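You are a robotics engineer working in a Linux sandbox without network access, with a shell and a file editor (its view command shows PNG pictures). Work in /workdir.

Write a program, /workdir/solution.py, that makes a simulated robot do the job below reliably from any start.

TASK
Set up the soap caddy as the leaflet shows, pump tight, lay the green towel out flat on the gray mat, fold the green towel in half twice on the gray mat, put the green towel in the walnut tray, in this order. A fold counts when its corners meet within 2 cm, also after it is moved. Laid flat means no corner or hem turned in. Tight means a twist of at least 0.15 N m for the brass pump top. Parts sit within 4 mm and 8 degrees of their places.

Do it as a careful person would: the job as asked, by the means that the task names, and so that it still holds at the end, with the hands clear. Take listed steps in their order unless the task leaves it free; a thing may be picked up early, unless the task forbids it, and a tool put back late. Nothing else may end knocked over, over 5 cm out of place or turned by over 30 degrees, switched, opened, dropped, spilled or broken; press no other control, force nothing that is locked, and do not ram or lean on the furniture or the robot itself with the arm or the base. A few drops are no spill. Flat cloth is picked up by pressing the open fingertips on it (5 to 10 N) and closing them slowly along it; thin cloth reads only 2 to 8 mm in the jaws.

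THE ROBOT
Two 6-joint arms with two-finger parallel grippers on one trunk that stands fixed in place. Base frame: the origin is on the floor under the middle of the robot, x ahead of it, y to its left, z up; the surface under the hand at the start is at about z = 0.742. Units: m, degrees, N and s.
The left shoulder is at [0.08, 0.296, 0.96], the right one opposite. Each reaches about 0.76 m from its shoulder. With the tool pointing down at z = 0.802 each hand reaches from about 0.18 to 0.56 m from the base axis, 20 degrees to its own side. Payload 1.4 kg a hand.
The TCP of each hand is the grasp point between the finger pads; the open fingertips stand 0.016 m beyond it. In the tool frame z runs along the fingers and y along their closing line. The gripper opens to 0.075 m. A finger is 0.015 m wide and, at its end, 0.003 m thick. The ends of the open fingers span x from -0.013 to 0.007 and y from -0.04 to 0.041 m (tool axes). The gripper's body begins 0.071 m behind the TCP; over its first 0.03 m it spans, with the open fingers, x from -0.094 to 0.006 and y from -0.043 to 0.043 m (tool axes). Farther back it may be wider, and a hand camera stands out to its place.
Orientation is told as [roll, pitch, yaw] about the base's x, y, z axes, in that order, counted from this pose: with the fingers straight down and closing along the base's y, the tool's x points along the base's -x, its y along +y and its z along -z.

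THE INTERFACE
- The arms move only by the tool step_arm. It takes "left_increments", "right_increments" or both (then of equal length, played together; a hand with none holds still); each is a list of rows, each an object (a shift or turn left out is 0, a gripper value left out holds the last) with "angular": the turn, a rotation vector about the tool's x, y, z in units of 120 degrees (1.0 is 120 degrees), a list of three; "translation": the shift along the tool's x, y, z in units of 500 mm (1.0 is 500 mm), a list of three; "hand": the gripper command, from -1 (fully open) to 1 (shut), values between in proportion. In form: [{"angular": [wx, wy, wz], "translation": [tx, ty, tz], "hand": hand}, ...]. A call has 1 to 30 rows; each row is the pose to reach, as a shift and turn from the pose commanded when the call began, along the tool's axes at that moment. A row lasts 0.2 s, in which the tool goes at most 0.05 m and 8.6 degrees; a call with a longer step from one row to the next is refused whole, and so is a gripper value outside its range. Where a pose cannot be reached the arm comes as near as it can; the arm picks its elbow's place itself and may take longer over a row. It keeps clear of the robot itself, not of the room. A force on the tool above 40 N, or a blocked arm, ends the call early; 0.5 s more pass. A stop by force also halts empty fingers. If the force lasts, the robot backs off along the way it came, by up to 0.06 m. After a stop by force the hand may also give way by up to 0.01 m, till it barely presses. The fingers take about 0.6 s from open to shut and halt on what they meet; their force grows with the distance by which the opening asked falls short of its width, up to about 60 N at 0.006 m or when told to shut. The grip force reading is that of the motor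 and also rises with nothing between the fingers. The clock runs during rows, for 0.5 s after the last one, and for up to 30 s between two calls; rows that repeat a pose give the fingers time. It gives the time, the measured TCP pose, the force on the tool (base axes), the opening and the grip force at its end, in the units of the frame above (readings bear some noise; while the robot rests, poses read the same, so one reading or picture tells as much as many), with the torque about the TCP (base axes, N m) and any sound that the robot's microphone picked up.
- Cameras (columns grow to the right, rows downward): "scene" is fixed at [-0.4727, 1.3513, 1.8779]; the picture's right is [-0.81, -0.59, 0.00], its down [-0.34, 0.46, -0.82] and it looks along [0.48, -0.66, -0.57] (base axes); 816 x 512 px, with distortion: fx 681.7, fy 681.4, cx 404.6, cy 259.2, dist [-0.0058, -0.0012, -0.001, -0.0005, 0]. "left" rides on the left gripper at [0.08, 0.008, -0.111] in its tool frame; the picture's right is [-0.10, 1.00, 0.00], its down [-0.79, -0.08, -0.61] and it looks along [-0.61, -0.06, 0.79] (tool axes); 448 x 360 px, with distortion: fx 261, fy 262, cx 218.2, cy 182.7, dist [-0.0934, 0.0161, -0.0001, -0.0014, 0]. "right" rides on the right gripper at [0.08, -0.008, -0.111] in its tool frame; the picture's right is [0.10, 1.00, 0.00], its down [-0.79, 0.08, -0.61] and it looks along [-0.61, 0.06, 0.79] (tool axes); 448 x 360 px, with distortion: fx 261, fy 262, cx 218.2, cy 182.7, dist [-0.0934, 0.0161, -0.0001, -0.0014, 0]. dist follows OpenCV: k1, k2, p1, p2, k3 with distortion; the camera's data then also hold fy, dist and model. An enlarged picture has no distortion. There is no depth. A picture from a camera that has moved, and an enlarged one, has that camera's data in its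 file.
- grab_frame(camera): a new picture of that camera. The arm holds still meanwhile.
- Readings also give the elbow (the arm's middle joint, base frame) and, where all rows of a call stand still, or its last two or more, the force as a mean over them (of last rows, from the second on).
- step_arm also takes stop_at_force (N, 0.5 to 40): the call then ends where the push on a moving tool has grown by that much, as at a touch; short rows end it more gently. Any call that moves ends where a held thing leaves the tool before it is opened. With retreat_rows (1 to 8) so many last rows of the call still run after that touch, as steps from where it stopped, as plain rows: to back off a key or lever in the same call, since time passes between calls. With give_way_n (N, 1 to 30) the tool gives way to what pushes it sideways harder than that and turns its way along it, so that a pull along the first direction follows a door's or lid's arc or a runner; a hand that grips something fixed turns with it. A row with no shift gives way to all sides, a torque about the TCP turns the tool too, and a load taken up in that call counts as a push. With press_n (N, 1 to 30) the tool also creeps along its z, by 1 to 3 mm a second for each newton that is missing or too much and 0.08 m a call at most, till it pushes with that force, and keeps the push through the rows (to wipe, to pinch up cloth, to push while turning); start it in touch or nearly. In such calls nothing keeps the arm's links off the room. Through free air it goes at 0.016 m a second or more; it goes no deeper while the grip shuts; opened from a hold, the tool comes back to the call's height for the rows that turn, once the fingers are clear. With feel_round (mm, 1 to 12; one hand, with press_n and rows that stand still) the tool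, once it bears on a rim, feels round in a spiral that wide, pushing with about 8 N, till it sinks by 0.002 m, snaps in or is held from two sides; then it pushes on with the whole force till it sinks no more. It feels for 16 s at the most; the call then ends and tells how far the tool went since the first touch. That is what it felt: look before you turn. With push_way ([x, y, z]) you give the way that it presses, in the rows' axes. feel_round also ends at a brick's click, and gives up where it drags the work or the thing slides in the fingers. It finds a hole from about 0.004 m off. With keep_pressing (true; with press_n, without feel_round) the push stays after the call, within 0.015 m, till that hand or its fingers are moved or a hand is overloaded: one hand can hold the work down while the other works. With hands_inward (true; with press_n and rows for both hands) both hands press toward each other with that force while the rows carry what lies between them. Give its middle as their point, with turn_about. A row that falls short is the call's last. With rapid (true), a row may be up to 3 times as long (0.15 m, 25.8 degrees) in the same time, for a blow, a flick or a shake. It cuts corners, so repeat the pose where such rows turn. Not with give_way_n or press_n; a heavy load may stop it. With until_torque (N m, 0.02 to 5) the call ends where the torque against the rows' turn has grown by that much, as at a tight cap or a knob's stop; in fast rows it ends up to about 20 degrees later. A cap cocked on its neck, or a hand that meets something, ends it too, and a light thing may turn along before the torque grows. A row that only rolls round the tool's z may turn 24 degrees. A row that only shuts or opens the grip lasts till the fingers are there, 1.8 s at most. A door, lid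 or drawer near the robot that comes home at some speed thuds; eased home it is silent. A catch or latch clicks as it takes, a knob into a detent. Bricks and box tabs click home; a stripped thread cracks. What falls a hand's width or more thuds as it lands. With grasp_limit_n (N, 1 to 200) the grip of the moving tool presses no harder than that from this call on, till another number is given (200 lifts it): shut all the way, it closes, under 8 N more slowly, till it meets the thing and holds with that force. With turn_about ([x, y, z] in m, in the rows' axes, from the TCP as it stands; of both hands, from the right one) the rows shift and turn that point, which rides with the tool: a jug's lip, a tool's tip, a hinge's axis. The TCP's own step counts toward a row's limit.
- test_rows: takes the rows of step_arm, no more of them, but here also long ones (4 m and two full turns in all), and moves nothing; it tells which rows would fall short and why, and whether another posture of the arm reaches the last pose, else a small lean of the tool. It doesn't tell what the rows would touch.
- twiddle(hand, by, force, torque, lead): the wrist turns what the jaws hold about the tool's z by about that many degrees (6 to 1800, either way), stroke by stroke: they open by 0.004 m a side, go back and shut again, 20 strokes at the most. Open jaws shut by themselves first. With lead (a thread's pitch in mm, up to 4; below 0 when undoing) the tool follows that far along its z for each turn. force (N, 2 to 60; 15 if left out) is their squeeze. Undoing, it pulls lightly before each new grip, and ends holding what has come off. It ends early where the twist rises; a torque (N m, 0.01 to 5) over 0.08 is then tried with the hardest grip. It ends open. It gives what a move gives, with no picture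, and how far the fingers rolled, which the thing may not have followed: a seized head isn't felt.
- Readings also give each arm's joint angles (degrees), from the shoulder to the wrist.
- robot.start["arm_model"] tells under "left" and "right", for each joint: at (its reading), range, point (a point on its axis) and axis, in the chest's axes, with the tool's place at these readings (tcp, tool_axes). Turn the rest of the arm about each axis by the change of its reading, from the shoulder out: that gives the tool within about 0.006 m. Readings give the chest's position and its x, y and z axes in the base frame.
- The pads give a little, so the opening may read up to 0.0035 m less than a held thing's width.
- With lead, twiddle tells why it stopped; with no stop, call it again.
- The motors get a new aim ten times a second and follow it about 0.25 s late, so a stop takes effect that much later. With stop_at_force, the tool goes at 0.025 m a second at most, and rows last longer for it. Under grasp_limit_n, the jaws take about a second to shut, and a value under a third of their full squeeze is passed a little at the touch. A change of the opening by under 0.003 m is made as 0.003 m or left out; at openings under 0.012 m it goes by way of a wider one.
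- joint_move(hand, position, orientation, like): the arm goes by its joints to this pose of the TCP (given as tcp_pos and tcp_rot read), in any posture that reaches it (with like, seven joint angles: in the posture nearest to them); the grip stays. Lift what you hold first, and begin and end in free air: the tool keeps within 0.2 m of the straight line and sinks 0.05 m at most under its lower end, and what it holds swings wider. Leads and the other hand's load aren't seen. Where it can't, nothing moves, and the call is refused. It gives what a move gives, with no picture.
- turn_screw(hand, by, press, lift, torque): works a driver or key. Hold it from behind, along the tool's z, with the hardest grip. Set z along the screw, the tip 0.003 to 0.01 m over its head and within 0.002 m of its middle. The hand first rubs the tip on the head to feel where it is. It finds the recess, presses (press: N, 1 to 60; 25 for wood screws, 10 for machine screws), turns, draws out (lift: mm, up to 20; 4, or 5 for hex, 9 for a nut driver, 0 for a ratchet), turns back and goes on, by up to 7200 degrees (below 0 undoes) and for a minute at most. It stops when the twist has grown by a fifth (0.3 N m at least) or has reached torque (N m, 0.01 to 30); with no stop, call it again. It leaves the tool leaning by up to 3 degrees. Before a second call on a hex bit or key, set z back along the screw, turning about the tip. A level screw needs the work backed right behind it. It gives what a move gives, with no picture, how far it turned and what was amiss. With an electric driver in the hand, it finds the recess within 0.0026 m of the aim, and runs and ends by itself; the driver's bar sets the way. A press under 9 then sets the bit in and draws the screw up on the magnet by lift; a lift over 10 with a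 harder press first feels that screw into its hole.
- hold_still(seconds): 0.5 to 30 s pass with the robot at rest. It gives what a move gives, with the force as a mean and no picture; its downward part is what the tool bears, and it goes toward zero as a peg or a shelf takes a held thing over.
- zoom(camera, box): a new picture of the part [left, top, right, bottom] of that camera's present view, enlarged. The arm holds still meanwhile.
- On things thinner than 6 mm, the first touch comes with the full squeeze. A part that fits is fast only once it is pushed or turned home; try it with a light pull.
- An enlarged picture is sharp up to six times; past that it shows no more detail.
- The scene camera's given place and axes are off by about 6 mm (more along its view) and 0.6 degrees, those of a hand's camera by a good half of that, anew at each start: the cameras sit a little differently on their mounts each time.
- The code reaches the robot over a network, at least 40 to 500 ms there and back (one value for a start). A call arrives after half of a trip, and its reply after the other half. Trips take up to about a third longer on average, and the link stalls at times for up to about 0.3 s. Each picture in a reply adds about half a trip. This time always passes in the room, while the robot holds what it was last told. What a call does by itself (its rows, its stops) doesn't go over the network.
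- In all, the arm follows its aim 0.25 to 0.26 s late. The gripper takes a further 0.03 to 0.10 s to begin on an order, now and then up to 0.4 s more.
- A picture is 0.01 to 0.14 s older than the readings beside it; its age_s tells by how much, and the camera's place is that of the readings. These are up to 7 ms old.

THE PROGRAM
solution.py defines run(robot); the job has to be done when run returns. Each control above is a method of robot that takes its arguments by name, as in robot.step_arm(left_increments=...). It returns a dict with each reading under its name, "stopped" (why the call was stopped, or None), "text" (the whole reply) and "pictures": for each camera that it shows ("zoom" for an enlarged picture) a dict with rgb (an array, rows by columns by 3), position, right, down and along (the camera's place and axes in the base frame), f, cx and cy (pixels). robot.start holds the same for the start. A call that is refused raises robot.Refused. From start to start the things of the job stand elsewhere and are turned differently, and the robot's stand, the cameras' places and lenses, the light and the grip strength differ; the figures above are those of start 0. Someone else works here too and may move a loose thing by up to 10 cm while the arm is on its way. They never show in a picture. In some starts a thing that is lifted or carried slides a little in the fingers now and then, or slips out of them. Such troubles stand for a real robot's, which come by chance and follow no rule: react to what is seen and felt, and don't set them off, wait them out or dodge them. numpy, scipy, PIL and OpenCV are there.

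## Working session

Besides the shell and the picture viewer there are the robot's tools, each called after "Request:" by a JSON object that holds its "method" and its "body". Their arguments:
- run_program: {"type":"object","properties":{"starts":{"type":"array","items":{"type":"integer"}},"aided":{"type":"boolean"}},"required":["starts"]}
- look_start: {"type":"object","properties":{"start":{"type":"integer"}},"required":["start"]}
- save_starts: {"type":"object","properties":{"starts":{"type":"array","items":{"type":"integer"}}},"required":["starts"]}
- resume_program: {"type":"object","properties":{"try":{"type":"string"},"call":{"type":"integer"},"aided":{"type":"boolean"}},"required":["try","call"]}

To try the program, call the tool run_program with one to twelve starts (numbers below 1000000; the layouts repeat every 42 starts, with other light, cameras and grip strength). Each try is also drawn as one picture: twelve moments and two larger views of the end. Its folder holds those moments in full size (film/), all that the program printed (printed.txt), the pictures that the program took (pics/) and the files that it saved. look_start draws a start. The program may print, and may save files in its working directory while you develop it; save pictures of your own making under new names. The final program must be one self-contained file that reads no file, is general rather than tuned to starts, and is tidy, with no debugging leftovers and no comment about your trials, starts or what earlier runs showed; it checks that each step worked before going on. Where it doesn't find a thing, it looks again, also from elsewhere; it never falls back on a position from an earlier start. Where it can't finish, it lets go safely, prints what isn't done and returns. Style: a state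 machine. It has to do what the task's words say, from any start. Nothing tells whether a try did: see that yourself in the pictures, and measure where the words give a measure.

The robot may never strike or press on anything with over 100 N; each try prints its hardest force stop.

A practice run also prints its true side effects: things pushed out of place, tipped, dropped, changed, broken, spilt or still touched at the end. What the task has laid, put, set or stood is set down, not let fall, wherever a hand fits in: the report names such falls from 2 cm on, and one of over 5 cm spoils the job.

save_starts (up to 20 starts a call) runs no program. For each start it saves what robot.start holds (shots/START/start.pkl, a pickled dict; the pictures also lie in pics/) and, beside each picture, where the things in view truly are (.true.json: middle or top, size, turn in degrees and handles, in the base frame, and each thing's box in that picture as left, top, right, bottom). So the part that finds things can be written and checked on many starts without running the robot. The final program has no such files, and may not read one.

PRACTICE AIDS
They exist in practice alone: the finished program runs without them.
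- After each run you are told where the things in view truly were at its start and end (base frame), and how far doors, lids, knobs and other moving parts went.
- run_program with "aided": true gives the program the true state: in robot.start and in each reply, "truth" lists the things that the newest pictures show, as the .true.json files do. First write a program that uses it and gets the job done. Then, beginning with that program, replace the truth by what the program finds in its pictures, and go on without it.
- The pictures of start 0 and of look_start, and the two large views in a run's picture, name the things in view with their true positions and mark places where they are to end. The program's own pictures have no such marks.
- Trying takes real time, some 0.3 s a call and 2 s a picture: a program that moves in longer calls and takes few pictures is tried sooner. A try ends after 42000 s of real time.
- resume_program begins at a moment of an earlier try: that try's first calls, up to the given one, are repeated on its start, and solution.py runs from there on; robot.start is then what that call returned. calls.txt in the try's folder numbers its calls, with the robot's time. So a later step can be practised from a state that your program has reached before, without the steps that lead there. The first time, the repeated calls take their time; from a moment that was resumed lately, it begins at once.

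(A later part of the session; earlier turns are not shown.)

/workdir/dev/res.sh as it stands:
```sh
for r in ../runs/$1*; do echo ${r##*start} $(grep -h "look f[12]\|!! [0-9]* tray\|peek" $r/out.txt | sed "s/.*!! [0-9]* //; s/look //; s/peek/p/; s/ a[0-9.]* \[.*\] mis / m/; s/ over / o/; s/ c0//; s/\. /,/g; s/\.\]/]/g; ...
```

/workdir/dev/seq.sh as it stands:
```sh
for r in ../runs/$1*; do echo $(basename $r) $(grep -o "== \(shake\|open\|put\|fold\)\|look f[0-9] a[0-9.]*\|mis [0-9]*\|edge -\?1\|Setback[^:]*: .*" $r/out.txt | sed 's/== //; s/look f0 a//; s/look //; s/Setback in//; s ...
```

Request:
{"method": "run_program", "body": {"starts": [252,253,256,257,259,265,266,269,271,272,275,289], "aided": true}}

```text
start 252: the program ran to its end; ended at 1306 s after 774 calls; force stops 0; side effects: none; picture: runs/064_start252/film.png
truly, at the start (base frame, m): square soap bottle middle [0.246, 0.501, 0.785], turned -20.0 degrees; votive candle middle [0.324, 0.486, 0.765], turned -176.0 degrees; soap dish middle [0.208, 0.345, 0.749], turned -14.0 degrees; guest soap middle [0.222, 0.265, 0.751], turned 6.0 degrees; brass pump top middle [0.443, 0.532, 0.755], turned -149.0 degrees; green towel middle [0.533, -0.331, 0.759], its own corners [[0.515, -0.233, 0.743], [0.481, -0.344, 0.743], [0.479, -0.415, 0.763], [0.588, -0.232, 0.743]], 34% lying open; gray mat top [0.355, 0.005, 0.742], turned -90.0 degrees; walnut tray top [0.293, -0.38, 0.746], turned -101.0 degrees; pump stand middle [0.399, 0.433, 0.76], turned -90.0 degrees; marble soap caddy middle [0.35, 0.31, 0.751], turned -90.0 degrees; walnut tray middle [0.293, -0.38, 0.751], turned -101.0 degrees
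truly, at the end (base frame, m): square soap bottle middle [0.383, 0.344, 0.793], turned -91.0 degrees; votive candle middle [0.384, 0.273, 0.779], turned 108.0 degrees; soap dish middle [0.318, 0.31, 0.765], turned -90.0 degrees; guest soap middle [0.317, 0.309, 0.776], turned -91.0 degrees; brass pump top middle [0.39, 0.338, 0.831], turned -42.0 degrees; green towel middle [0.297, -0.383, 0.759], its own corners [[0.361, -0.3, 0.761], [0.367, -0.302, 0.756], [0.369, -0.306, 0.749], [0.355, -0.305, 0.771]], 26% lying open; gray mat top [0.355, 0.005, 0.742], turned -90.0 degrees; walnut tray top [0.293, -0.38, 0.746], turned -101.0 degrees; marble soap caddy middle [0.35, 0.31, 0.751], turned -90.0 degrees; walnut tray middle [0.293, -0.38, 0.751], turned -101.0 degrees; pump stand middle [0.399, 0.433, 0.76], turned -90.0 degrees; soap caddy leaflet middle [0.685, 0.189, 0.873], turned -96.0 degrees
All done

start 253: the program ran to its end; ended at 1045 s after 618 calls; force stops 0; side effects: none; picture: runs/064_start253/film.png
truly, at the start (base frame, m): square soap bottle middle [0.24, 0.562, 0.785], turned -21.0 degrees; votive candle middle [0.496, 0.535, 0.765], turned 24.0 degrees; soap dish middle [0.223, 0.466, 0.749], turned -1.0 degrees; guest soap middle [0.225, 0.319, 0.751], turned -9.0 degrees; brass pump top middle [0.388, 0.576, 0.755], turned 40.0 degrees; green towel middle [0.541, -0.3, 0.759], its own corners [[0.568, -0.215, 0.743], [0.485, -0.288, 0.743], [0.476, -0.343, 0.78], [0.636, -0.223, 0.743]], 33% lying open; gray mat top [0.355, 0.055, 0.742], turned -90.0 degrees; walnut tray top [0.27, -0.325, 0.746], turned -97.0 degrees; pump stand middle [0.399, 0.483, 0.76], turned -90.0 degrees; marble soap caddy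 middle [0.35, 0.36, 0.751], turned -90.0 degrees; walnut tray middle [0.27, -0.325, 0.751], turned -97.0 degrees
truly, at the end (base frame, m): square soap bottle middle [0.383, 0.394, 0.793], turned -91.0 degrees; votive candle middle [0.384, 0.323, 0.779], turned -55.0 degrees; soap dish middle [0.318, 0.36, 0.765], turned -90.0 degrees; guest soap middle [0.316, 0.359, 0.776], turned -90.0 degrees; brass pump top middle [0.375, 0.391, 0.831], turned -163.0 degrees; green towel middle [0.28, -0.322, 0.759], its own corners [[0.364, -0.262, 0.769], [0.357, -0.257, 0.749], [0.357, -0.257, 0.754], [0.363, -0.251, 0.766]], 27% lying open; gray mat top [0.355, 0.055, 0.742], turned -90.0 degrees; walnut tray middle [0.27, -0.325, 0.751], turned -97.0 degrees; marble soap caddy middle [0.35, 0.36, 0.751], turned -90.0 degrees; pump stand middle [0.399, 0.483, 0.76], turned -90.0 degrees; soap caddy leaflet middle [0.659, 0.269, 0.873], turned -82.0 degrees
All done

start 256: the program ran to its end; ended at 944 s after 645 calls; force stops 0; side effects: none; picture: runs/064_start256/film.png
truly, at the start (base frame, m): square soap bottle middle [0.349, 0.62, 0.785], turned 114.0 degrees; votive candle middle [0.246, 0.445, 0.765], turned -106.0 degrees; soap dish middle [0.336, 0.527, 0.749], turned 6.0 degrees; guest soap middle [0.263, 0.375, 0.751], turned -1.0 degrees; brass pump top middle [0.55, 0.603, 0.755], turned -77.0 degrees; green towel middle [0.556, -0.275, 0.763], its own corners [[0.581, -0.181, 0.743], [0.505, -0.261, 0.743], [0.453, -0.378, 0.771], [0.63, -0.212, 0.743]], 34% lying open; gray mat top [0.405, 0.105, 0.742], turned -90.0 degrees; walnut tray top [0.311, -0.254, 0.746], turned -87.0 degrees; marble soap caddy middle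 [0.4, 0.41, 0.751], turned -90.0 degrees; walnut tray middle [0.311, -0.254, 0.751], turned -87.0 degrees; pump stand middle [0.449, 0.533, 0.76], turned -90.0 degrees
truly, at the end (base frame, m): square soap bottle middle [0.433, 0.444, 0.793], turned 89.0 degrees; votive candle middle [0.432, 0.372, 0.779], turned -165.0 degrees; soap dish middle [0.368, 0.41, 0.765], turned -90.0 degrees; guest soap middle [0.366, 0.41, 0.776], turned -90.0 degrees; brass pump top middle [0.442, 0.445, 0.831], turned 5.0 degrees; green towel middle [0.316, -0.243, 0.759], its own corners [[0.375, -0.153, 0.749], [0.376, -0.167, 0.772], [0.376, -0.16, 0.763], [0.376, -0.16, 0.757]], 25% lying open; gray mat top [0.405, 0.105, 0.742], turned -90.0 degrees; walnut tray top [0.311, -0.254, 0.746], turned -87.0 degrees; walnut tray middle [0.311, -0.254, 0.751], turned -87.0 degrees; marble soap caddy middle [0.4, 0.41, 0.751], turned -90.0 degrees; pump stand middle [0.449, 0.533, 0.76], turned -90.0 degrees; soap caddy leaflet middle [0.718, 0.323, 0.873], turned -90.0 degrees
All done

start 257: the program ran to its end; ended at 1038 s after 681 calls; force stops 0; side effects: none; picture: runs/064_start257/film.png
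truly, at the start (base frame, m): square soap bottle middle [0.437, 0.489, 0.785], turned 96.0 degrees; votive candle middle [0.353, 0.336, 0.765], turned -108.0 degrees; soap dish middle [0.349, 0.428, 0.749], turned 1.0 degrees; guest soap middle [0.365, 0.246, 0.751], turned 7.0 degrees; brass pump top middle [0.701, 0.358, 0.755], turned -171.0 degrees; green towel middle [0.707, -0.348, 0.759], its own corners [[0.738, -0.268, 0.743], [0.652, -0.336, 0.743], [0.642, -0.389, 0.78], [0.781, -0.262, 0.743]], 32% lying open; gray mat top [0.505, 0.005, 0.742], turned -90.0 degrees; walnut tray top [0.417, -0.347, 0.746], turned -83.0 degrees; marble soap caddy middle [0.5, 0.31, 0.751], turned -90.0 degrees; walnut tray middle [0.417, -0.347, 0.751], turned -83.0 degrees; pump stand middle [0.549, 0.433, 0.76], turned -90.0 degrees
truly, at the end (base frame, m): square soap bottle middle [0.533, 0.344, 0.793], turned 89.0 degrees; votive candle middle [0.534, 0.273, 0.779], turned -101.0 degrees; soap dish middle [0.468, 0.31, 0.765], turned -90.0 degrees; guest soap middle [0.467, 0.311, 0.776], turned -90.0 degrees; brass pump top middle [0.526, 0.338, 0.831], turned -140.0 degrees; green towel middle [0.419, -0.346, 0.758], its own corners [[0.47, -0.255, 0.754], [0.471, -0.253, 0.763], [0.476, -0.265, 0.767], [0.468, -0.257, 0.749]], 26% lying open; gray mat top [0.505, 0.005, 0.742], turned -90.0 degrees; walnut tray top [0.417, -0.347, 0.746], turned -83.0 degrees; walnut tray middle [0.417, -0.347, 0.751], turned -83.0 degrees; marble soap caddy middle [0.5, 0.31, 0.751], turned -90.0 degrees; pump stand middle [0.549, 0.433, 0.76], turned -90.0 degrees
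All done

start 259: the program ran to its end; ended at 860 s after 601 calls; force stops 0; side effects: none; picture: runs/064_start259/film.png
truly, at the start (base frame, m): square soap bottle middle [0.35, 0.591, 0.785], turned 141.0 degrees; votive candle middle [0.368, 0.501, 0.765], turned 34.0 degrees; soap dish middle [0.609, 0.463, 0.749], turned -26.0 degrees; guest soap middle [0.278, 0.317, 0.751], turned 11.0 degrees; brass pump top middle [0.532, 0.561, 0.755], turned 84.0 degrees; green towel middle [0.551, -0.354, 0.759], its own corners [[0.558, -0.259, 0.743], [0.459, -0.334, 0.77], [0.477, -0.442, 0.745], [0.64, -0.27, 0.743]], 38% lying open; gray mat top [0.405, 0.055, 0.742], turned -90.0 degrees; walnut tray top [0.375, -0.311, 0.746], turned -90.0 degrees; pump stand middle [0.449, 0.483, 0.76], turned -90.0 degrees; marble soap caddy middle [0.4, 0.36, 0.751], turned -90.0 degrees; walnut tray middle [0.375, -0.311, 0.751], turned -90.0 degrees
truly, at the end (base frame, m): square soap bottle middle [0.433, 0.394, 0.793], turned 89.0 degrees; votive candle middle [0.433, 0.323, 0.779], turned 5.0 degrees; soap dish middle [0.368, 0.36, 0.765], turned -90.0 degrees; guest soap middle [0.366, 0.358, 0.776], turned -90.0 degrees; brass pump top middle [0.44, 0.388, 0.831], turned -42.0 degrees; green towel middle [0.372, -0.307, 0.759], its own corners [[0.428, -0.214, 0.76], [0.429, -0.217, 0.755], [0.431, -0.221, 0.749], [0.423, -0.223, 0.771]], 25% lying open; gray mat top [0.405, 0.055, 0.742], turned -90.0 degrees; walnut tray top [0.375, -0.311, 0.746], turned -90.0 degrees; walnut tray middle [0.375, -0.311, 0.751], turned -90.0 degrees; marble soap caddy middle [0.4, 0.36, 0.751], turned -90.0 degrees; pump stand middle [0.449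, 0.483, 0.76], turned -90.0 degrees; soap caddy leaflet middle [0.72, 0.178, 0.873], turned -91.0 degrees
All done

start 265: the program ran to its end; ended at 1238 s after 642 calls; force stops 0; side effects: none; picture: runs/064_start265/film.png
truly, at the start (base frame, m): square soap bottle middle [0.278, 0.509, 0.785], turned -14.0 degrees; votive candle middle [0.227, 0.325, 0.765], turned -94.0 degrees; soap dish middle [0.214, 0.417, 0.749], turned 7.0 degrees; guest soap middle [0.213, 0.266, 0.751], turned 0.0 degrees; brass pump top middle [0.482, 0.531, 0.755], turned 74.0 degrees; green towel middle [0.498, -0.399, 0.76], its own corners [[0.508, -0.303, 0.743], [0.444, -0.394, 0.743], [0.402, -0.517, 0.743], [0.599, -0.332, 0.745]], 38% lying open; gray mat top [0.355, 0.005, 0.742], turned -90.0 degrees; walnut tray top [0.279, -0.35, 0.746], turned -87.0 degrees; marble soap caddy middle [0.35, 0.31, 0.751], turned -90.0 degrees; pump stand middle [0.399, 0.433, 0.76], turned -90.0 degrees; walnut tray middle [0.279, -0.35, 0.751], turned -87.0 degrees; soap caddy leaflet middle [0.644, 0.254, 0.873], turned -88.0 degrees
truly, at the end (base frame, m): square soap bottle middle [0.383, 0.344, 0.793], turned -91.0 degrees; votive candle middle [0.384, 0.273, 0.779], turned -161.0 degrees; soap dish middle [0.317, 0.31, 0.765], turned -90.0 degrees; guest soap middle [0.316, 0.31, 0.776], turned -90.0 degrees; brass pump top middle [0.391, 0.342, 0.831], turned -17.0 degrees; green towel middle [0.284, -0.331, 0.758], its own corners [[0.343, -0.253, 0.768], [0.349, -0.25, 0.749], [0.348, -0.248, 0.754], [0.343, -0.243, 0.764]], 26% lying open; gray mat top [0.355, 0.005, 0.742], turned -90.0 degrees; walnut tray top [0.279, -0.35, 0.746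], turned -87.0 degrees; marble soap caddy middle [0.35, 0.31, 0.751], turned -90.0 degrees; walnut tray middle [0.279, -0.35, 0.751], turned -87.0 degrees; pump stand middle [0.399, 0.433, 0.76], turned -90.0 degrees; soap caddy leaflet middle [0.644, 0.254, 0.873], turned -88.0 degrees
All done

start 266: the program ran to its end; ended at 1052 s after 696 calls; force stops 0; side effects: none; picture: runs/064_start266/film.png
truly, at the start (base frame, m): square soap bottle middle [0.646, 0.379, 0.785], turned 95.0 degrees; votive candle middle [0.345, 0.326, 0.765], turned -92.0 degrees; soap dish middle [0.423, 0.425, 0.749], turned -4.0 degrees; guest soap middle [0.369, 0.264, 0.751], turned -4.0 degrees; brass pump top middle [0.431, 0.54, 0.755], turned 115.0 degrees; green towel middle [0.664, -0.381, 0.759], its own corners [[0.678, -0.288, 0.743], [0.609, -0.37, 0.743], [0.566, -0.475, 0.775], [0.764, -0.311, 0.743]], 37% lying open; gray mat top [0.505, 0.005, 0.742], turned -90.0 degrees; walnut tray top [0.457, -0.381, 0.746], turned -82.0 degrees; pump stand middle [0.549, 0.433, 0.76], turned -90.0 degrees; marble soap caddy middle [0.5, 0.31, 0.751], turned -90.0 degrees; walnut tray middle [0.457, -0.381, 0.751], turned -82.0 degrees
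truly, at the end (base frame, m): square soap bottle middle [0.533, 0.343, 0.793], turned 88.0 degrees; votive candle middle [0.532, 0.273, 0.779], turned -127.0 degrees; soap dish middle [0.467, 0.31, 0.765], turned -91.0 degrees; guest soap middle [0.467, 0.309, 0.776], turned -92.0 degrees; brass pump top middle [0.529, 0.335, 0.831], turned -118.0 degrees; green towel middle [0.455, -0.369, 0.759], its own corners [[0.498, -0.275, 0.761], [0.505, -0.279, 0.758], [0.506, -0.273, 0.749], [0.5, -0.282, 0.772]], 26% lying open; gray mat top [0.505, 0.005, 0.742], turned -90.0 degrees; walnut tray top [0.457, -0.381, 0.746], turned -82.0 degrees; walnut tray middle [0.457, -0.381, 0.751], turned -82.0 degrees; marble soap caddy middle [0.5, 0.31, 0.751], turned -91.0 degrees; pump stand middle [0.549, 0.433, 0.76], turned -90.0 degrees
All done

start 269: the program ran to its end; ended at 733 s after 539 calls; force stops 0; side effects: none; picture: runs/064_start269/film.png
truly, at the start (base frame, m): square soap bottle middle [0.389, 0.646, 0.785], turned -32.0 degrees; votive candle middle [0.196, 0.365, 0.765], turned -81.0 degrees; soap dish middle [0.237, 0.533, 0.749], turned 9.0 degrees; guest soap middle [0.299, 0.638, 0.751], turned -103.0 degrees; brass pump top middle [0.587, 0.44, 0.755], turned -32.0 degrees; green towel middle [0.57, -0.236, 0.759], its own corners [[0.565, -0.14, 0.743], [0.519, -0.241, 0.743], [0.502, -0.307, 0.762], [0.643, -0.143, 0.743]], 34% lying open; gray mat top [0.355, 0.105, 0.742], turned -90.0 degrees; walnut tray top [0.268, -0.268, 0.746], turned -96.0 degrees; pump stand middle [0.399, 0.533, 0.76], turned -90.0 degrees; marble soap caddy middle [0.35, 0.41, 0.751], turned -90.0 degrees; walnut tray middle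 [0.268, -0.268, 0.751], turned -96.0 degrees
truly, at the end (base frame, m): square soap bottle middle [0.383, 0.444, 0.793], turned -91.0 degrees; votive candle middle [0.383, 0.373, 0.779], turned -111.0 degrees; soap dish middle [0.318, 0.41, 0.765], turned -90.0 degrees; guest soap middle [0.317, 0.408, 0.776], turned 90.0 degrees; brass pump top middle [0.374, 0.442, 0.831], turned -166.0 degrees; green towel middle [0.271, -0.267, 0.759], its own corners [[0.332, -0.188, 0.754], [0.338, -0.178, 0.758], [0.341, -0.185, 0.767], [0.333, -0.193, 0.749]], 27% lying open; gray mat top [0.355, 0.105, 0.742], turned -90.0 degrees; walnut tray middle [0.268, -0.268, 0.751], turned -96.0 degrees; marble soap caddy middle [0.35, 0.41, 0.751], turned -90.0 degrees; pump stand middle [0.399, 0.533, 0.76], turned -90.0 degrees; soap caddy leaflet middle [0.689, 0.162, 0.873], turned -85.0 degrees
All done

start 271: the program ran to its end; ended at 764 s after 574 calls; force stops 0; side effects: none; picture: runs/064_start271/film.png
truly, at the start (base frame, m): square soap bottle middle [0.176, 0.631, 0.785], turned 9.0 degrees; votive candle middle [0.294, 0.575, 0.765], turned 88.0 degrees; soap dish middle [0.206, 0.536, 0.749], turned 12.0 degrees; guest soap middle [0.236, 0.412, 0.751], turned 1.0 degrees; brass pump top middle [0.351, 0.57, 0.759], turned -7.0 degrees; green towel middle [0.53, -0.187, 0.762], its own corners [[0.528, -0.093, 0.743], [0.472, -0.185, 0.743], [0.465, -0.245, 0.766], [0.588, -0.112, 0.743]], 33% lying open; gray mat top [0.355, 0.155, 0.742], turned -90.0 degrees; walnut tray top [0.294, -0.233, 0.746], turned -74.0 degrees; marble soap caddy middle [0.35, 0.46, 0.751], turned -90.0 degrees; pump stand middle [0.399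, 0.583, 0.76], turned -90.0 degrees; walnut tray middle [0.294, -0.233, 0.751], turned -74.0 degrees; soap caddy leaflet middle [0.695, 0.258, 0.873], turned -90.0 degrees
truly, at the end (base frame, m): square soap bottle middle [0.405, 0.44, 0.787], turned 147.0 degrees; votive candle middle [0.294, 0.575, 0.765], turned 88.0 degrees; soap dish middle [0.206, 0.536, 0.749], turned 12.0 degrees; guest soap middle [0.236, 0.412, 0.751], turned 1.0 degrees; brass pump top middle [0.399, 0.492, 0.775], turned -99.0 degrees; green towel middle [0.53, -0.187, 0.762], its own corners [[0.528, -0.093, 0.743], [0.472, -0.185, 0.743], [0.465, -0.245, 0.766], [0.588, -0.112, 0.743]], 33% lying open; gray mat top [0.355, 0.155, 0.742], turned -90.0 degrees; walnut tray top [0.294, -0.233, 0.746], turned -74.0 degrees; walnut tray middle [0.294, -0.233, 0.751], turned -74.0 degrees; marble soap caddy middle [0.351, 0.46, 0.751], turned -90.0 degrees; pump stand middle [0.399, 0.583, 0.76], turned -90.0 degrees; soap caddy leaflet middle [0.695, 0.258, 0.873], turned -90.0 degrees
Not done: pump on and tight, candle in its pocket, dish in its pocket, soap in the dish, t

start 272: the program ran to its end; ended at 1109 s after 668 calls; force stops 0; side effects: none; picture: runs/064_start272/film.png
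truly, at the start (base frame, m): square soap bottle middle [0.596, 0.469, 0.785], turned -53.0 degrees; votive candle middle [0.285, 0.386, 0.765], turned -123.0 degrees; soap dish middle [0.375, 0.522, 0.749], turned 90.0 degrees; guest soap middle [0.265, 0.309, 0.751], turned 11.0 degrees; brass pump top middle [0.261, 0.54, 0.755], turned -94.0 degrees; green towel middle [0.576, -0.351, 0.759], its own corners [[0.574, -0.267, 0.743], [0.525, -0.358, 0.743], [0.513, -0.423, 0.768], [0.665, -0.266, 0.743]], 32% lying open; gray mat top [0.405, 0.005, 0.742], turned -90.0 degrees; walnut tray top [0.31, -0.381, 0.746], turned -90.0 degrees; pump stand middle [0.449, 0.433, 0.76], turned -90.0 degrees; marble soap caddy middle [0.4, 0.31, 0.751], turned -90.0 degrees; walnut tray middle [0.31, -0.381, 0.751], turned -90.0 degrees
truly, at the end (base frame, m): square soap bottle middle [0.433, 0.344, 0.793], turned -91.0 degrees; votive candle middle [0.434, 0.273, 0.779], turned -171.0 degrees; soap dish middle [0.367, 0.31, 0.765], turned -90.0 degrees; guest soap middle [0.366, 0.31, 0.776], turned -90.0 degrees; brass pump top middle [0.442, 0.342, 0.831], turned -12.0 degrees; green towel middle [0.319, -0.375, 0.759], its own corners [[0.381, -0.301, 0.768], [0.389, -0.298, 0.749], [0.388, -0.296, 0.754], [0.384, -0.294, 0.76]], 25% lying open; gray mat top [0.405, 0.005, 0.742], turned -90.0 degrees; walnut tray top [0.31, -0.381, 0.746], turned -90.0 degrees; marble soap caddy middle [0.4, 0.31, 0.751], turned -90.0 degrees; walnut tray middle [0.31, -0.381, 0.751], turned -90.0 degrees; pump stand middle [0.449, 0.433, 0.76], turned -90.0 degrees
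All done

start 275: the program ran to its end; ended at 1190 s after 705 calls; force stops 0; side effects: none; picture: runs/064_start275/film.png
truly, at the start (base frame, m): square soap bottle middle [0.37, 0.43, 0.785], turned -94.0 degrees; votive candle middle [0.291, 0.359, 0.765], turned -90.0 degrees; soap dish middle [0.349, 0.523, 0.749], turned 69.0 degrees; guest soap middle [0.272, 0.303, 0.751], turned 0.0 degrees; brass pump top middle [0.483, 0.42, 0.785], turned -140.0 degrees; green towel middle [0.607, -0.347, 0.76], its own corners [[0.611, -0.243, 0.743], [0.551, -0.343, 0.743], [0.516, -0.474, 0.75], [0.694, -0.274, 0.743]], 38% lying open; gray mat top [0.405, 0.005, 0.742], turned -90.0 degrees; walnut tray top [0.352, -0.376, 0.746], turned -98.0 degrees; pump stand middle [0.458, 0.438, 0.76], turned -99.0 degrees; marble soap caddy middle [0.4, 0.31, 0.751], turned -90.0 degrees; walnut tray middle [0.352, -0.376, 0.751], turned -98.0 degrees
truly, at the end (base frame, m): square soap bottle middle [0.433, 0.344, 0.793], turned -91.0 degrees; votive candle middle [0.432, 0.273, 0.779], turned -146.0 degrees; soap dish middle [0.368, 0.31, 0.765], turned -90.0 degrees; guest soap middle [0.366, 0.31, 0.776], turned -91.0 degrees; brass pump top middle [0.441, 0.347, 0.831], turned 23.0 degrees; green towel middle [0.357, -0.369, 0.759], its own corners [[0.43, -0.286, 0.749], [0.427, -0.302, 0.771], [0.429, -0.294, 0.76], [0.428, -0.298, 0.755]], 25% lying open; gray mat top [0.405, 0.005, 0.742], turned -90.0 degrees; walnut tray top [0.352, -0.376, 0.746], turned -98.0 degrees; marble soap caddy middle [0.4, 0.31, 0.751], turned -90.0 degrees; walnut tray middle [0.352, -0.376, 0.751], turned -98.0 degrees; pump stand middle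 [0.456, 0.438, 0.76], turned -100.0 degrees; soap caddy leaflet middle [0.675, 0.305, 0.873], turned -78.0 degrees
All done

start 289: the program ran to its end; ended at 834 s after 555 calls; force stops 0; side effects: none; picture: runs/064_start289/film.png
truly, at the start (base frame, m): square soap bottle middle [0.382, 0.474, 0.785], turned -42.0 degrees; votive candle middle [0.285, 0.478, 0.765], turned -137.0 degrees; soap dish middle [0.218, 0.355, 0.749], turned 17.0 degrees; guest soap middle [0.21, 0.214, 0.751], turned -9.0 degrees; brass pump top middle [0.441, 0.374, 0.755], turned 131.0 degrees; green towel middle [0.54, -0.435, 0.761], its own corners [[0.538, -0.345, 0.743], [0.488, -0.442, 0.743], [0.477, -0.514, 0.763], [0.616, -0.349, 0.743]], 33% lying open; gray mat top [0.355, -0.045, 0.742], turned -90.0 degrees; walnut tray top [0.263, -0.415, 0.746], turned -86.0 degrees; pump stand middle [0.399, 0.383, 0.76], turned -90.0 degrees; marble soap caddy middle [0.35, 0.26, 0.751], turned -90.0 degrees; walnut tray middle [0.263, -0.415, 0.751], turned -86.0 degrees
truly, at the end (base frame, m): square soap bottle middle [0.383, 0.294, 0.793], turned -91.0 degrees; votive candle middle [0.384, 0.223, 0.779], turned 162.0 degrees; soap dish middle [0.318, 0.26, 0.765], turned -90.0 degrees; guest soap middle [0.317, 0.26, 0.776], turned -91.0 degrees; brass pump top middle [0.375, 0.297, 0.831], turned 163.0 degrees; green towel middle [0.271, -0.412, 0.759], its own corners [[0.336, -0.341, 0.768], [0.339, -0.332, 0.749], [0.339, -0.332, 0.755], [0.337, -0.331, 0.763]], 25% lying open; gray mat top [0.355, -0.045, 0.742], turned -90.0 degrees; marble soap caddy middle [0.35, 0.26, 0.751], turned -90.0 degrees; pump stand middle [0.399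, 0.383, 0.76], turned -90.0 degrees; walnut tray middle [0.263, -0.415, 0.751], turned -86.0 degrees; soap caddy leaflet middle [0.624, 0.228, 0.873], turned -91.0 degrees
All done
```

```bash
cd /workdir/dev; sh res.sh 064 | cut -c1-330; sh seq.sh 064 200; cut -c1-260 ../runs/064_start271/out.txt | head -90
```

```text
252 p[1,7]/2 p[0,-1]/7 f1m7o-15[[2,2],[-2,5]] p[9,2]/19 f2m6o-25[2,4,6,-12][-2,0,-1,2]=18 p[6,2]/2 p[5,-2]/14 f1m7o-13[[-3,6],[6,12]] p[5,2]/16 f2m9o-13[-4,2,4,-2][6,4,-1,-10]=16 traym9o-4@[2,-3][-2,2,3,-2][6,4,-2,-8]=14 p[2,6]/16
253 p[2,9]/5 p[2,-4]/11 f1m7o-10[[-2,0],[1,12]] p[17,5]/12 f2m8o-7[-2,-1,7,-4][-2,-3,2,3]=12 traym8o-4@[10,6][-1,-1,6,-4][-3,-3,1,5]=11 p[1,0]/12
256 p[7,2]/3 p[2,-1]/15 f1m8o-13[[-3,6],[7,12]] p[6,-5]/7 f2m8o-22[-4,2,4,-3][2,1,-0,-3]=8 traym12o-13@[5,16][7,0,0,-7][-1,0,0,0]=14 p[7,0]/17
257 p[8,8]/2 p[2,1]/10 f1m7o-8[[0,7],[1,10]] p[9,-2]/10 f2m6o-8[-4,3,6,-4][-2,-1,0,2]=10 traym8o-16@[2,2][1,3,5,-8][-3,-1,0,4]=13 p[3,1]/15
259 p[8,4]/4 p[2,1]/16 f1m10o-12[[-2,7],[11,11]] p[5,-3]/12 f2m8o-51[-5,2,4,-1][3,2,1,-6]=10 traym10o-15@[-5,6][-2,2,5,-4][3,1,0,-5]=10 p[1,5]/13
265 p[7,5]/3 p[1,2]/12 f1m8o-13c1[[-1,5],[5,10]] p[10,-5]/12 f2m7o-19[-4,1,7,-4][3,3,-2,-3]=12 traym9o-6@[2,22][-1,1,5,-5][3,2,-3,-3]=10 p[3,1]/10
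266 p[0,7]/10 p[2,-1]/10 f1m6o-9[[-7,5],[-2,7]] p[3,-3]/8 f2m8o-4[-5,0,6,-1][6,3,-4,-5]=14 traym11o-14@[-4,15][4,-2,3,-4][4,2,-4,-3]=11 p[2,4]/13
269 p[8,4]/3 p[0,1]/15 f1m10o-16[[-1,6],[-4,11]] p[10,1]/9 f2m10o-18[-7,-1,8,-0][-3,-3,2,5]=15 traym7o-17@[3,5][-7,-2,8,1][-3,-4,1,5]=16 p[6,-0]/8
271
272 p[8,4]/2 p[4,-0]/13 f1m8o-19[[-2,5],[4,11]] p[6,0]/15 f2m8o-76[-3,3,4,-4][4,4,-1,-7]=13 traym12o-12@[6,8][-0,1,3,-4][4,2,-2,-4]=9 p[3,4]/11
275 p[6,7]/2 p[1,2]/8 f1m4o-15[[1,4],[-3,8]] p[14,2]/22 f2m6o-67[3,4,8,-15][1,2,-3,0]=23 p[7,5]/1 p[3,-1]/15 f1m6o-21[[0,4],[5,13]] p[15,3]/5 f2m11o-57[-4,0,5,-1][-0,0,1,-1]=9 traym10o-15@[4,10][9,-3,1,-7][0,-0,0,-0]=16 p[4,1]/17
289 p[5,4]/4 p[5,2]/9 f1m6o-20[[2,-2],[4,8]] p[6,-8]/11 f2m9o-25[3,1,3,-6][-0,3,-0,-2]=9 traym11o-9@[6,5][2,2,3,-7][1,1,-1,-1]=10 p[3,4]/11
064_start252 0.28 m119 S 0.54 m75 O 0.95 m14 F 0.97 m12 fold f1 a1.05 m7 fold f2 a1.03 m6 S "S the towel out": the towel hangs in a lump 0.24 m119 S "S the towel out": the towel hangs in a lump 0.25 m116 S "S the towel out": the towel hangs in a lump 0.25 m135 S "S the towel out": the towel hangs in a lump 0.24 m130 S "S the towel out": the towel hangs in a lump 0.23 m140 S "S the towel out": the towel hangs in a lump 0.20 m135 S 0.58 m89 O 0.95 m18 F 0.96 m14 fold f1 a1.05 m7 fold f2 a0.94 m9 put m9
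064_start253 0.28 m121 S 0.57 m84 O 0.97 m26 F 0.98 m10 fold f1 a1.04 m7 fold f2 a1.05 m8 put m8
064_start256 0.32 m122 S 0.52 m77 O 0.47 m82 S 0.50 m102 O 0.87 m45 F 0.99 m7 fold f1 a1.03 m8 fold f2 a0.99 m8 put m12
064_start257 0.25 m128 S 0.50 m102 O 0.66 m101 S 0.58 m87 O 0.94 m21 F 0.99 m10 fold f1 a1.05 m7 fold f2 a1.03 m6 put m8
064_start259 0.32 m115 S 0.59 m107 O 0.98 m16 F 1.00 m10 fold f1 a1.07 m10 fold f2 a1.00 m8 put m10
064_start265 0.30 m119 S 0.58 m84 O 0.96 m12 fold f1 a1.04 m8 fold f2 a0.97 m7 put m9
064_start266 0.31 m115 S 0.58 m93 O 0.90 m51 F 0.97 m15 fold f1 a1.01 m6 fold f2 a0.97 m8 put m11
064_start269 0.28 m122 S 0.58 m89 O 0.99 m11 fold f1 a1.05 m10 fold f2 a1.05 m10 put m7
064_start271 "the pump": the pump does not go in "the pump": the pump could not be made out "the pump": the pump was not found "the pump": the pump was not found "the pump": no way to take the pump
064_start272 "the candle": the candle slipped out of the jaws 0.26 m123 S 0.59 m99 O 0.89 m47 F 0.93 m33 B 0.98 m12 fold f1 a1.04 m8 fold f2 a0.96 m8 put m12
064_start275 0.30 m117 S 0.57 m88 O 0.97 m11 fold f1 a1.03 m4 fold f2 a1.03 m6 S 0.57 m84 O 0.85 m33 F 0.98 m18 F 0.98 m11 fold f1 a1.04 m6 fold f2 a1.03 m11 put m10
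064_start289 0.27 m123 S 0.49 m96 O 0.99 m8 fold f1 a1.03 m6 fold f2 a0.99 m9 put m11
== find the things call 0 t=0 cpu=0
== seat the bottle call 35 t=50 cpu=25
confirm bottle 0.69 0.68 [ 2.1 -1.5  4.1] [ 0.6 -1.7  0.   7.6]
plan bottle 0.0 0.0 True
confirm bottle 0.65 [ 0.6  1.4  0.  -9.1]
confirm bottle 0.65 [ 0.1 -0.6  0.   2.4]
 grip 0.0497 H 0.41 [-0.  -0.3 -1.1] B 0.81 4 H 0.52 [ 0.2 -0.1  1.8] r28 r28 B 0.8 5 H 0.49 [ 0.2 -0.2  0.9] r28 r26 down [-1.3  2.1 -1.1]
caddy 0.81 [-0.3 -0.2  4.6] confirm bottle 0.72 0.68 [ 1.1 -1.4  0.2] [ 0.3 -0.6  0.1 -9.6]
 filled True [ 0.3 -0.6  0.1] [ 0.  -0.  -0.6]
== seat the pump call 76 t=121 cpu=27
confirm pump 0.79 0.81 [-0.4 -1.5 59.4] [  -0.3   -0.7   -0.2 -101.8]
plan pump 7.7 5.4 False
confirm pump 0.73 [ 0.7  0.8 -0.1 12.8]
confirm pump 0.74 [ -0.3   0.1  -0.2 -18.7]
 grip 0.0191 H 0.68 [ 0.4 -0.1 -1.9] H 0.67 [  0.1   0.  -59.1] r18confirm pump 0.73 0.73 [-0.5 -4.3 -4. ] [ 0.4 -2.2 -0.2 19.3]
plan pump 2.6 1.4 True
confirm pump 0.65 [ 0.9 -2.3 -0.  -4.7]
confirm pump 0.63 [-0.8 -0.3 -0.6 -5.8]
 grip 0.0288 H 0.59 [  0.   -0.3 -12.8] B 0.19 2 H 0.62 [-0.  -0.4 -4.7] r28 r6 B 0.16 3 H 0.54 [-0.4  0.9 -1. ] r5 r3 down [ 0.2 -0.3  2.9]
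 r5 B 0.15 2 H 0.5 [ 0.2 -0.4  0.9] r4 r3 down [ 0.1 -0.1  3.3]
 r5 B 0.14 3 H 0.51 [ 0.2 -0.7 -2.9] r3 r3 down [0.8 0.3 4.9]
 r3 B 0.13 3 H 0.51 [ 0.3 -0.6 -1. ] r2 r1 down [ 0.7 -0.2  5.1]
 r4 B 0.19 3 H 0.54 [ 0.1 -0.4  1.3] r3 r2 down [-0.7 -0.4  4.7]
 r2 B 0.14 3 H 0.54 [ 0.2 -0.3  1.5] r1 r1 down [1.6 0.1 3.6]
 r2 B 0.16 2 H 0.49 [  0.8  -0.5 -11.5] r1 r0 down [-0.7  1.4  5.7]
 r3 B 0.14 1 H 0.52 [ 0.4 -0.6 -0.6] r3 r-0 down [-0.5 -1.3  6.2]
 r0 B 0.17 3 H 0.55 [ 0.2 -0.5 -0.1] r0 r-1 down [1.  0.3 6.7]
 r2 B 0.17 7 H 0.58 [ 0.3 -0.7 -0.3] r2 r-2 down [-1.2  0.4  6.9]
 r1 B 0.16 9 H 0.59 [ 0.1 -0.2 -0.4] r1 r-2 down [ 1.3 -1.7  7.9]
 r-0 B 0.1 13 H 0.56 [ 0.9 -0.  -6.7] r-0 r-3 down [0.8 0.9 8.2]
Setback in "seat the pump": the pump does not go in
== set down call 248 t=305 cpu=34
 SLID 0.18 H 0.34 [  2.1  -1.2 -96.6] r3== let go call 254 t=318 cpu=34
== seat the pump call 255 t=320 cpu=34
confirm pump 0.02 0.07 [  1.3 166.2  92.4] [-5.7  4.1  0.  15.7]
lost pump
confirm pump 0.67 0.68 [-0.4 -5.6  1. ] [-0.7 -0.  -0.1 -0. ]
plan pump 2.4 0.1 False
confirm pump 0.68 [-0.3 -0.7  0.  12.9]
confirm pump 0.66 [ 1.   1.3  0.  -7.1]
 grip 0.0284 H 0.57 [1.4 0.1 0.4] H 0.59 [ 0.4 -0.6 -2.8] r5confirm pump 0.7 0.71 [-0.6 -1.6  1.5] [ 2.4 -2.8 -0.3 -4.5]
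plan pump 2.6 1.5 True
confirm pump 0.64 [-0.5 -1.2 -0.4 -2. ]
confirm pump 0.65 [-0.4 -0.1 -0.1 -5.9]
 grip 0.0288 H 0.57 [  0.1  -1.  -14. ] B -0.01 1 H 0.61 [0.8 0.3 7. ] r28 r5 B -0.01 2 H 0.6 [ 0.3 -0.3  4. ] r4 r3 down [-0.3 -0.1 -2.2]
caddy 0.66 [ 0.7  0.5 -5.1] confirm pump 0.14 0.07 [ -1.3 470.5 -61.9] [    5.7    -3.8     0.1 -2100.3]
lost pump
confirm pump 0.29 0.26 [  7.9 199.  136.7] [ 2.5  1.5  0.1 16.7]
lost pump
confirm pump 0.21 0.28 [  -1.7 -232.2 -352.7] [  1.9 -11.2  -1.7   4.4]
lost pump
confirm pump 0.25 0.16 [   4.  -223.8   40.9] [  0.7  -2.3   0.1 -47.5]
lost pump
Setback in "seat the pump": the pump could not be made out
== set down call 431 t=551 cpu=64
== let go call 431 t=551 cpu=64
== seat the pump call 431 t=551 cpu=64
confirm pump 0.15 0.22 [ 13.1   2.1 -63.3] [ 2.7 -0.2 13.1 21.8]
lost pump
Setback in "seat the pump": the pump was not found
== set down call 459 t=590 cpu=70
== let go call 459 t=590 cpu=70
== seat the pump call 459 t=590 cpu=70
confirm pump 0.22 0.17 [   5.5 -492.6 -119.2] [  1.2  -1.9   0.1 -28.7]
lost pump
confirm pump 0.13 0.16 [   6.4  336.7 -251.7] [ 2.  -4.3  0.1 21.2]
lost pump
Setback in "seat the pump": the pump was not found
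== set down call 537 t=703 cpu=89
== let go call 537 t=703 cpu=89
== seat the pump call 537 t=703 cpu=89
confirm pump 0.14 0.2 [   9.7 -194.4   48.4] [ 2.  -5.7 -0.   9.6]
lost pump
confirm pump 0.15 0.38 [  -3.8 -379.3 -234. ] [  1.9  -0.6  -3.8 -85.6]
Setback in "seat the pump": no way to take the pump
== set down call 571 t=754 cpu=99
== let go call 571 t=754 cpu=99
== withdraw call 572 t=759 cpu=99
Not done: pump on and tight, candle in its pocket, dish in its pocket, soap in the dish, towel flat on the mat, first fold, second fold, towel neatly in the tray
```

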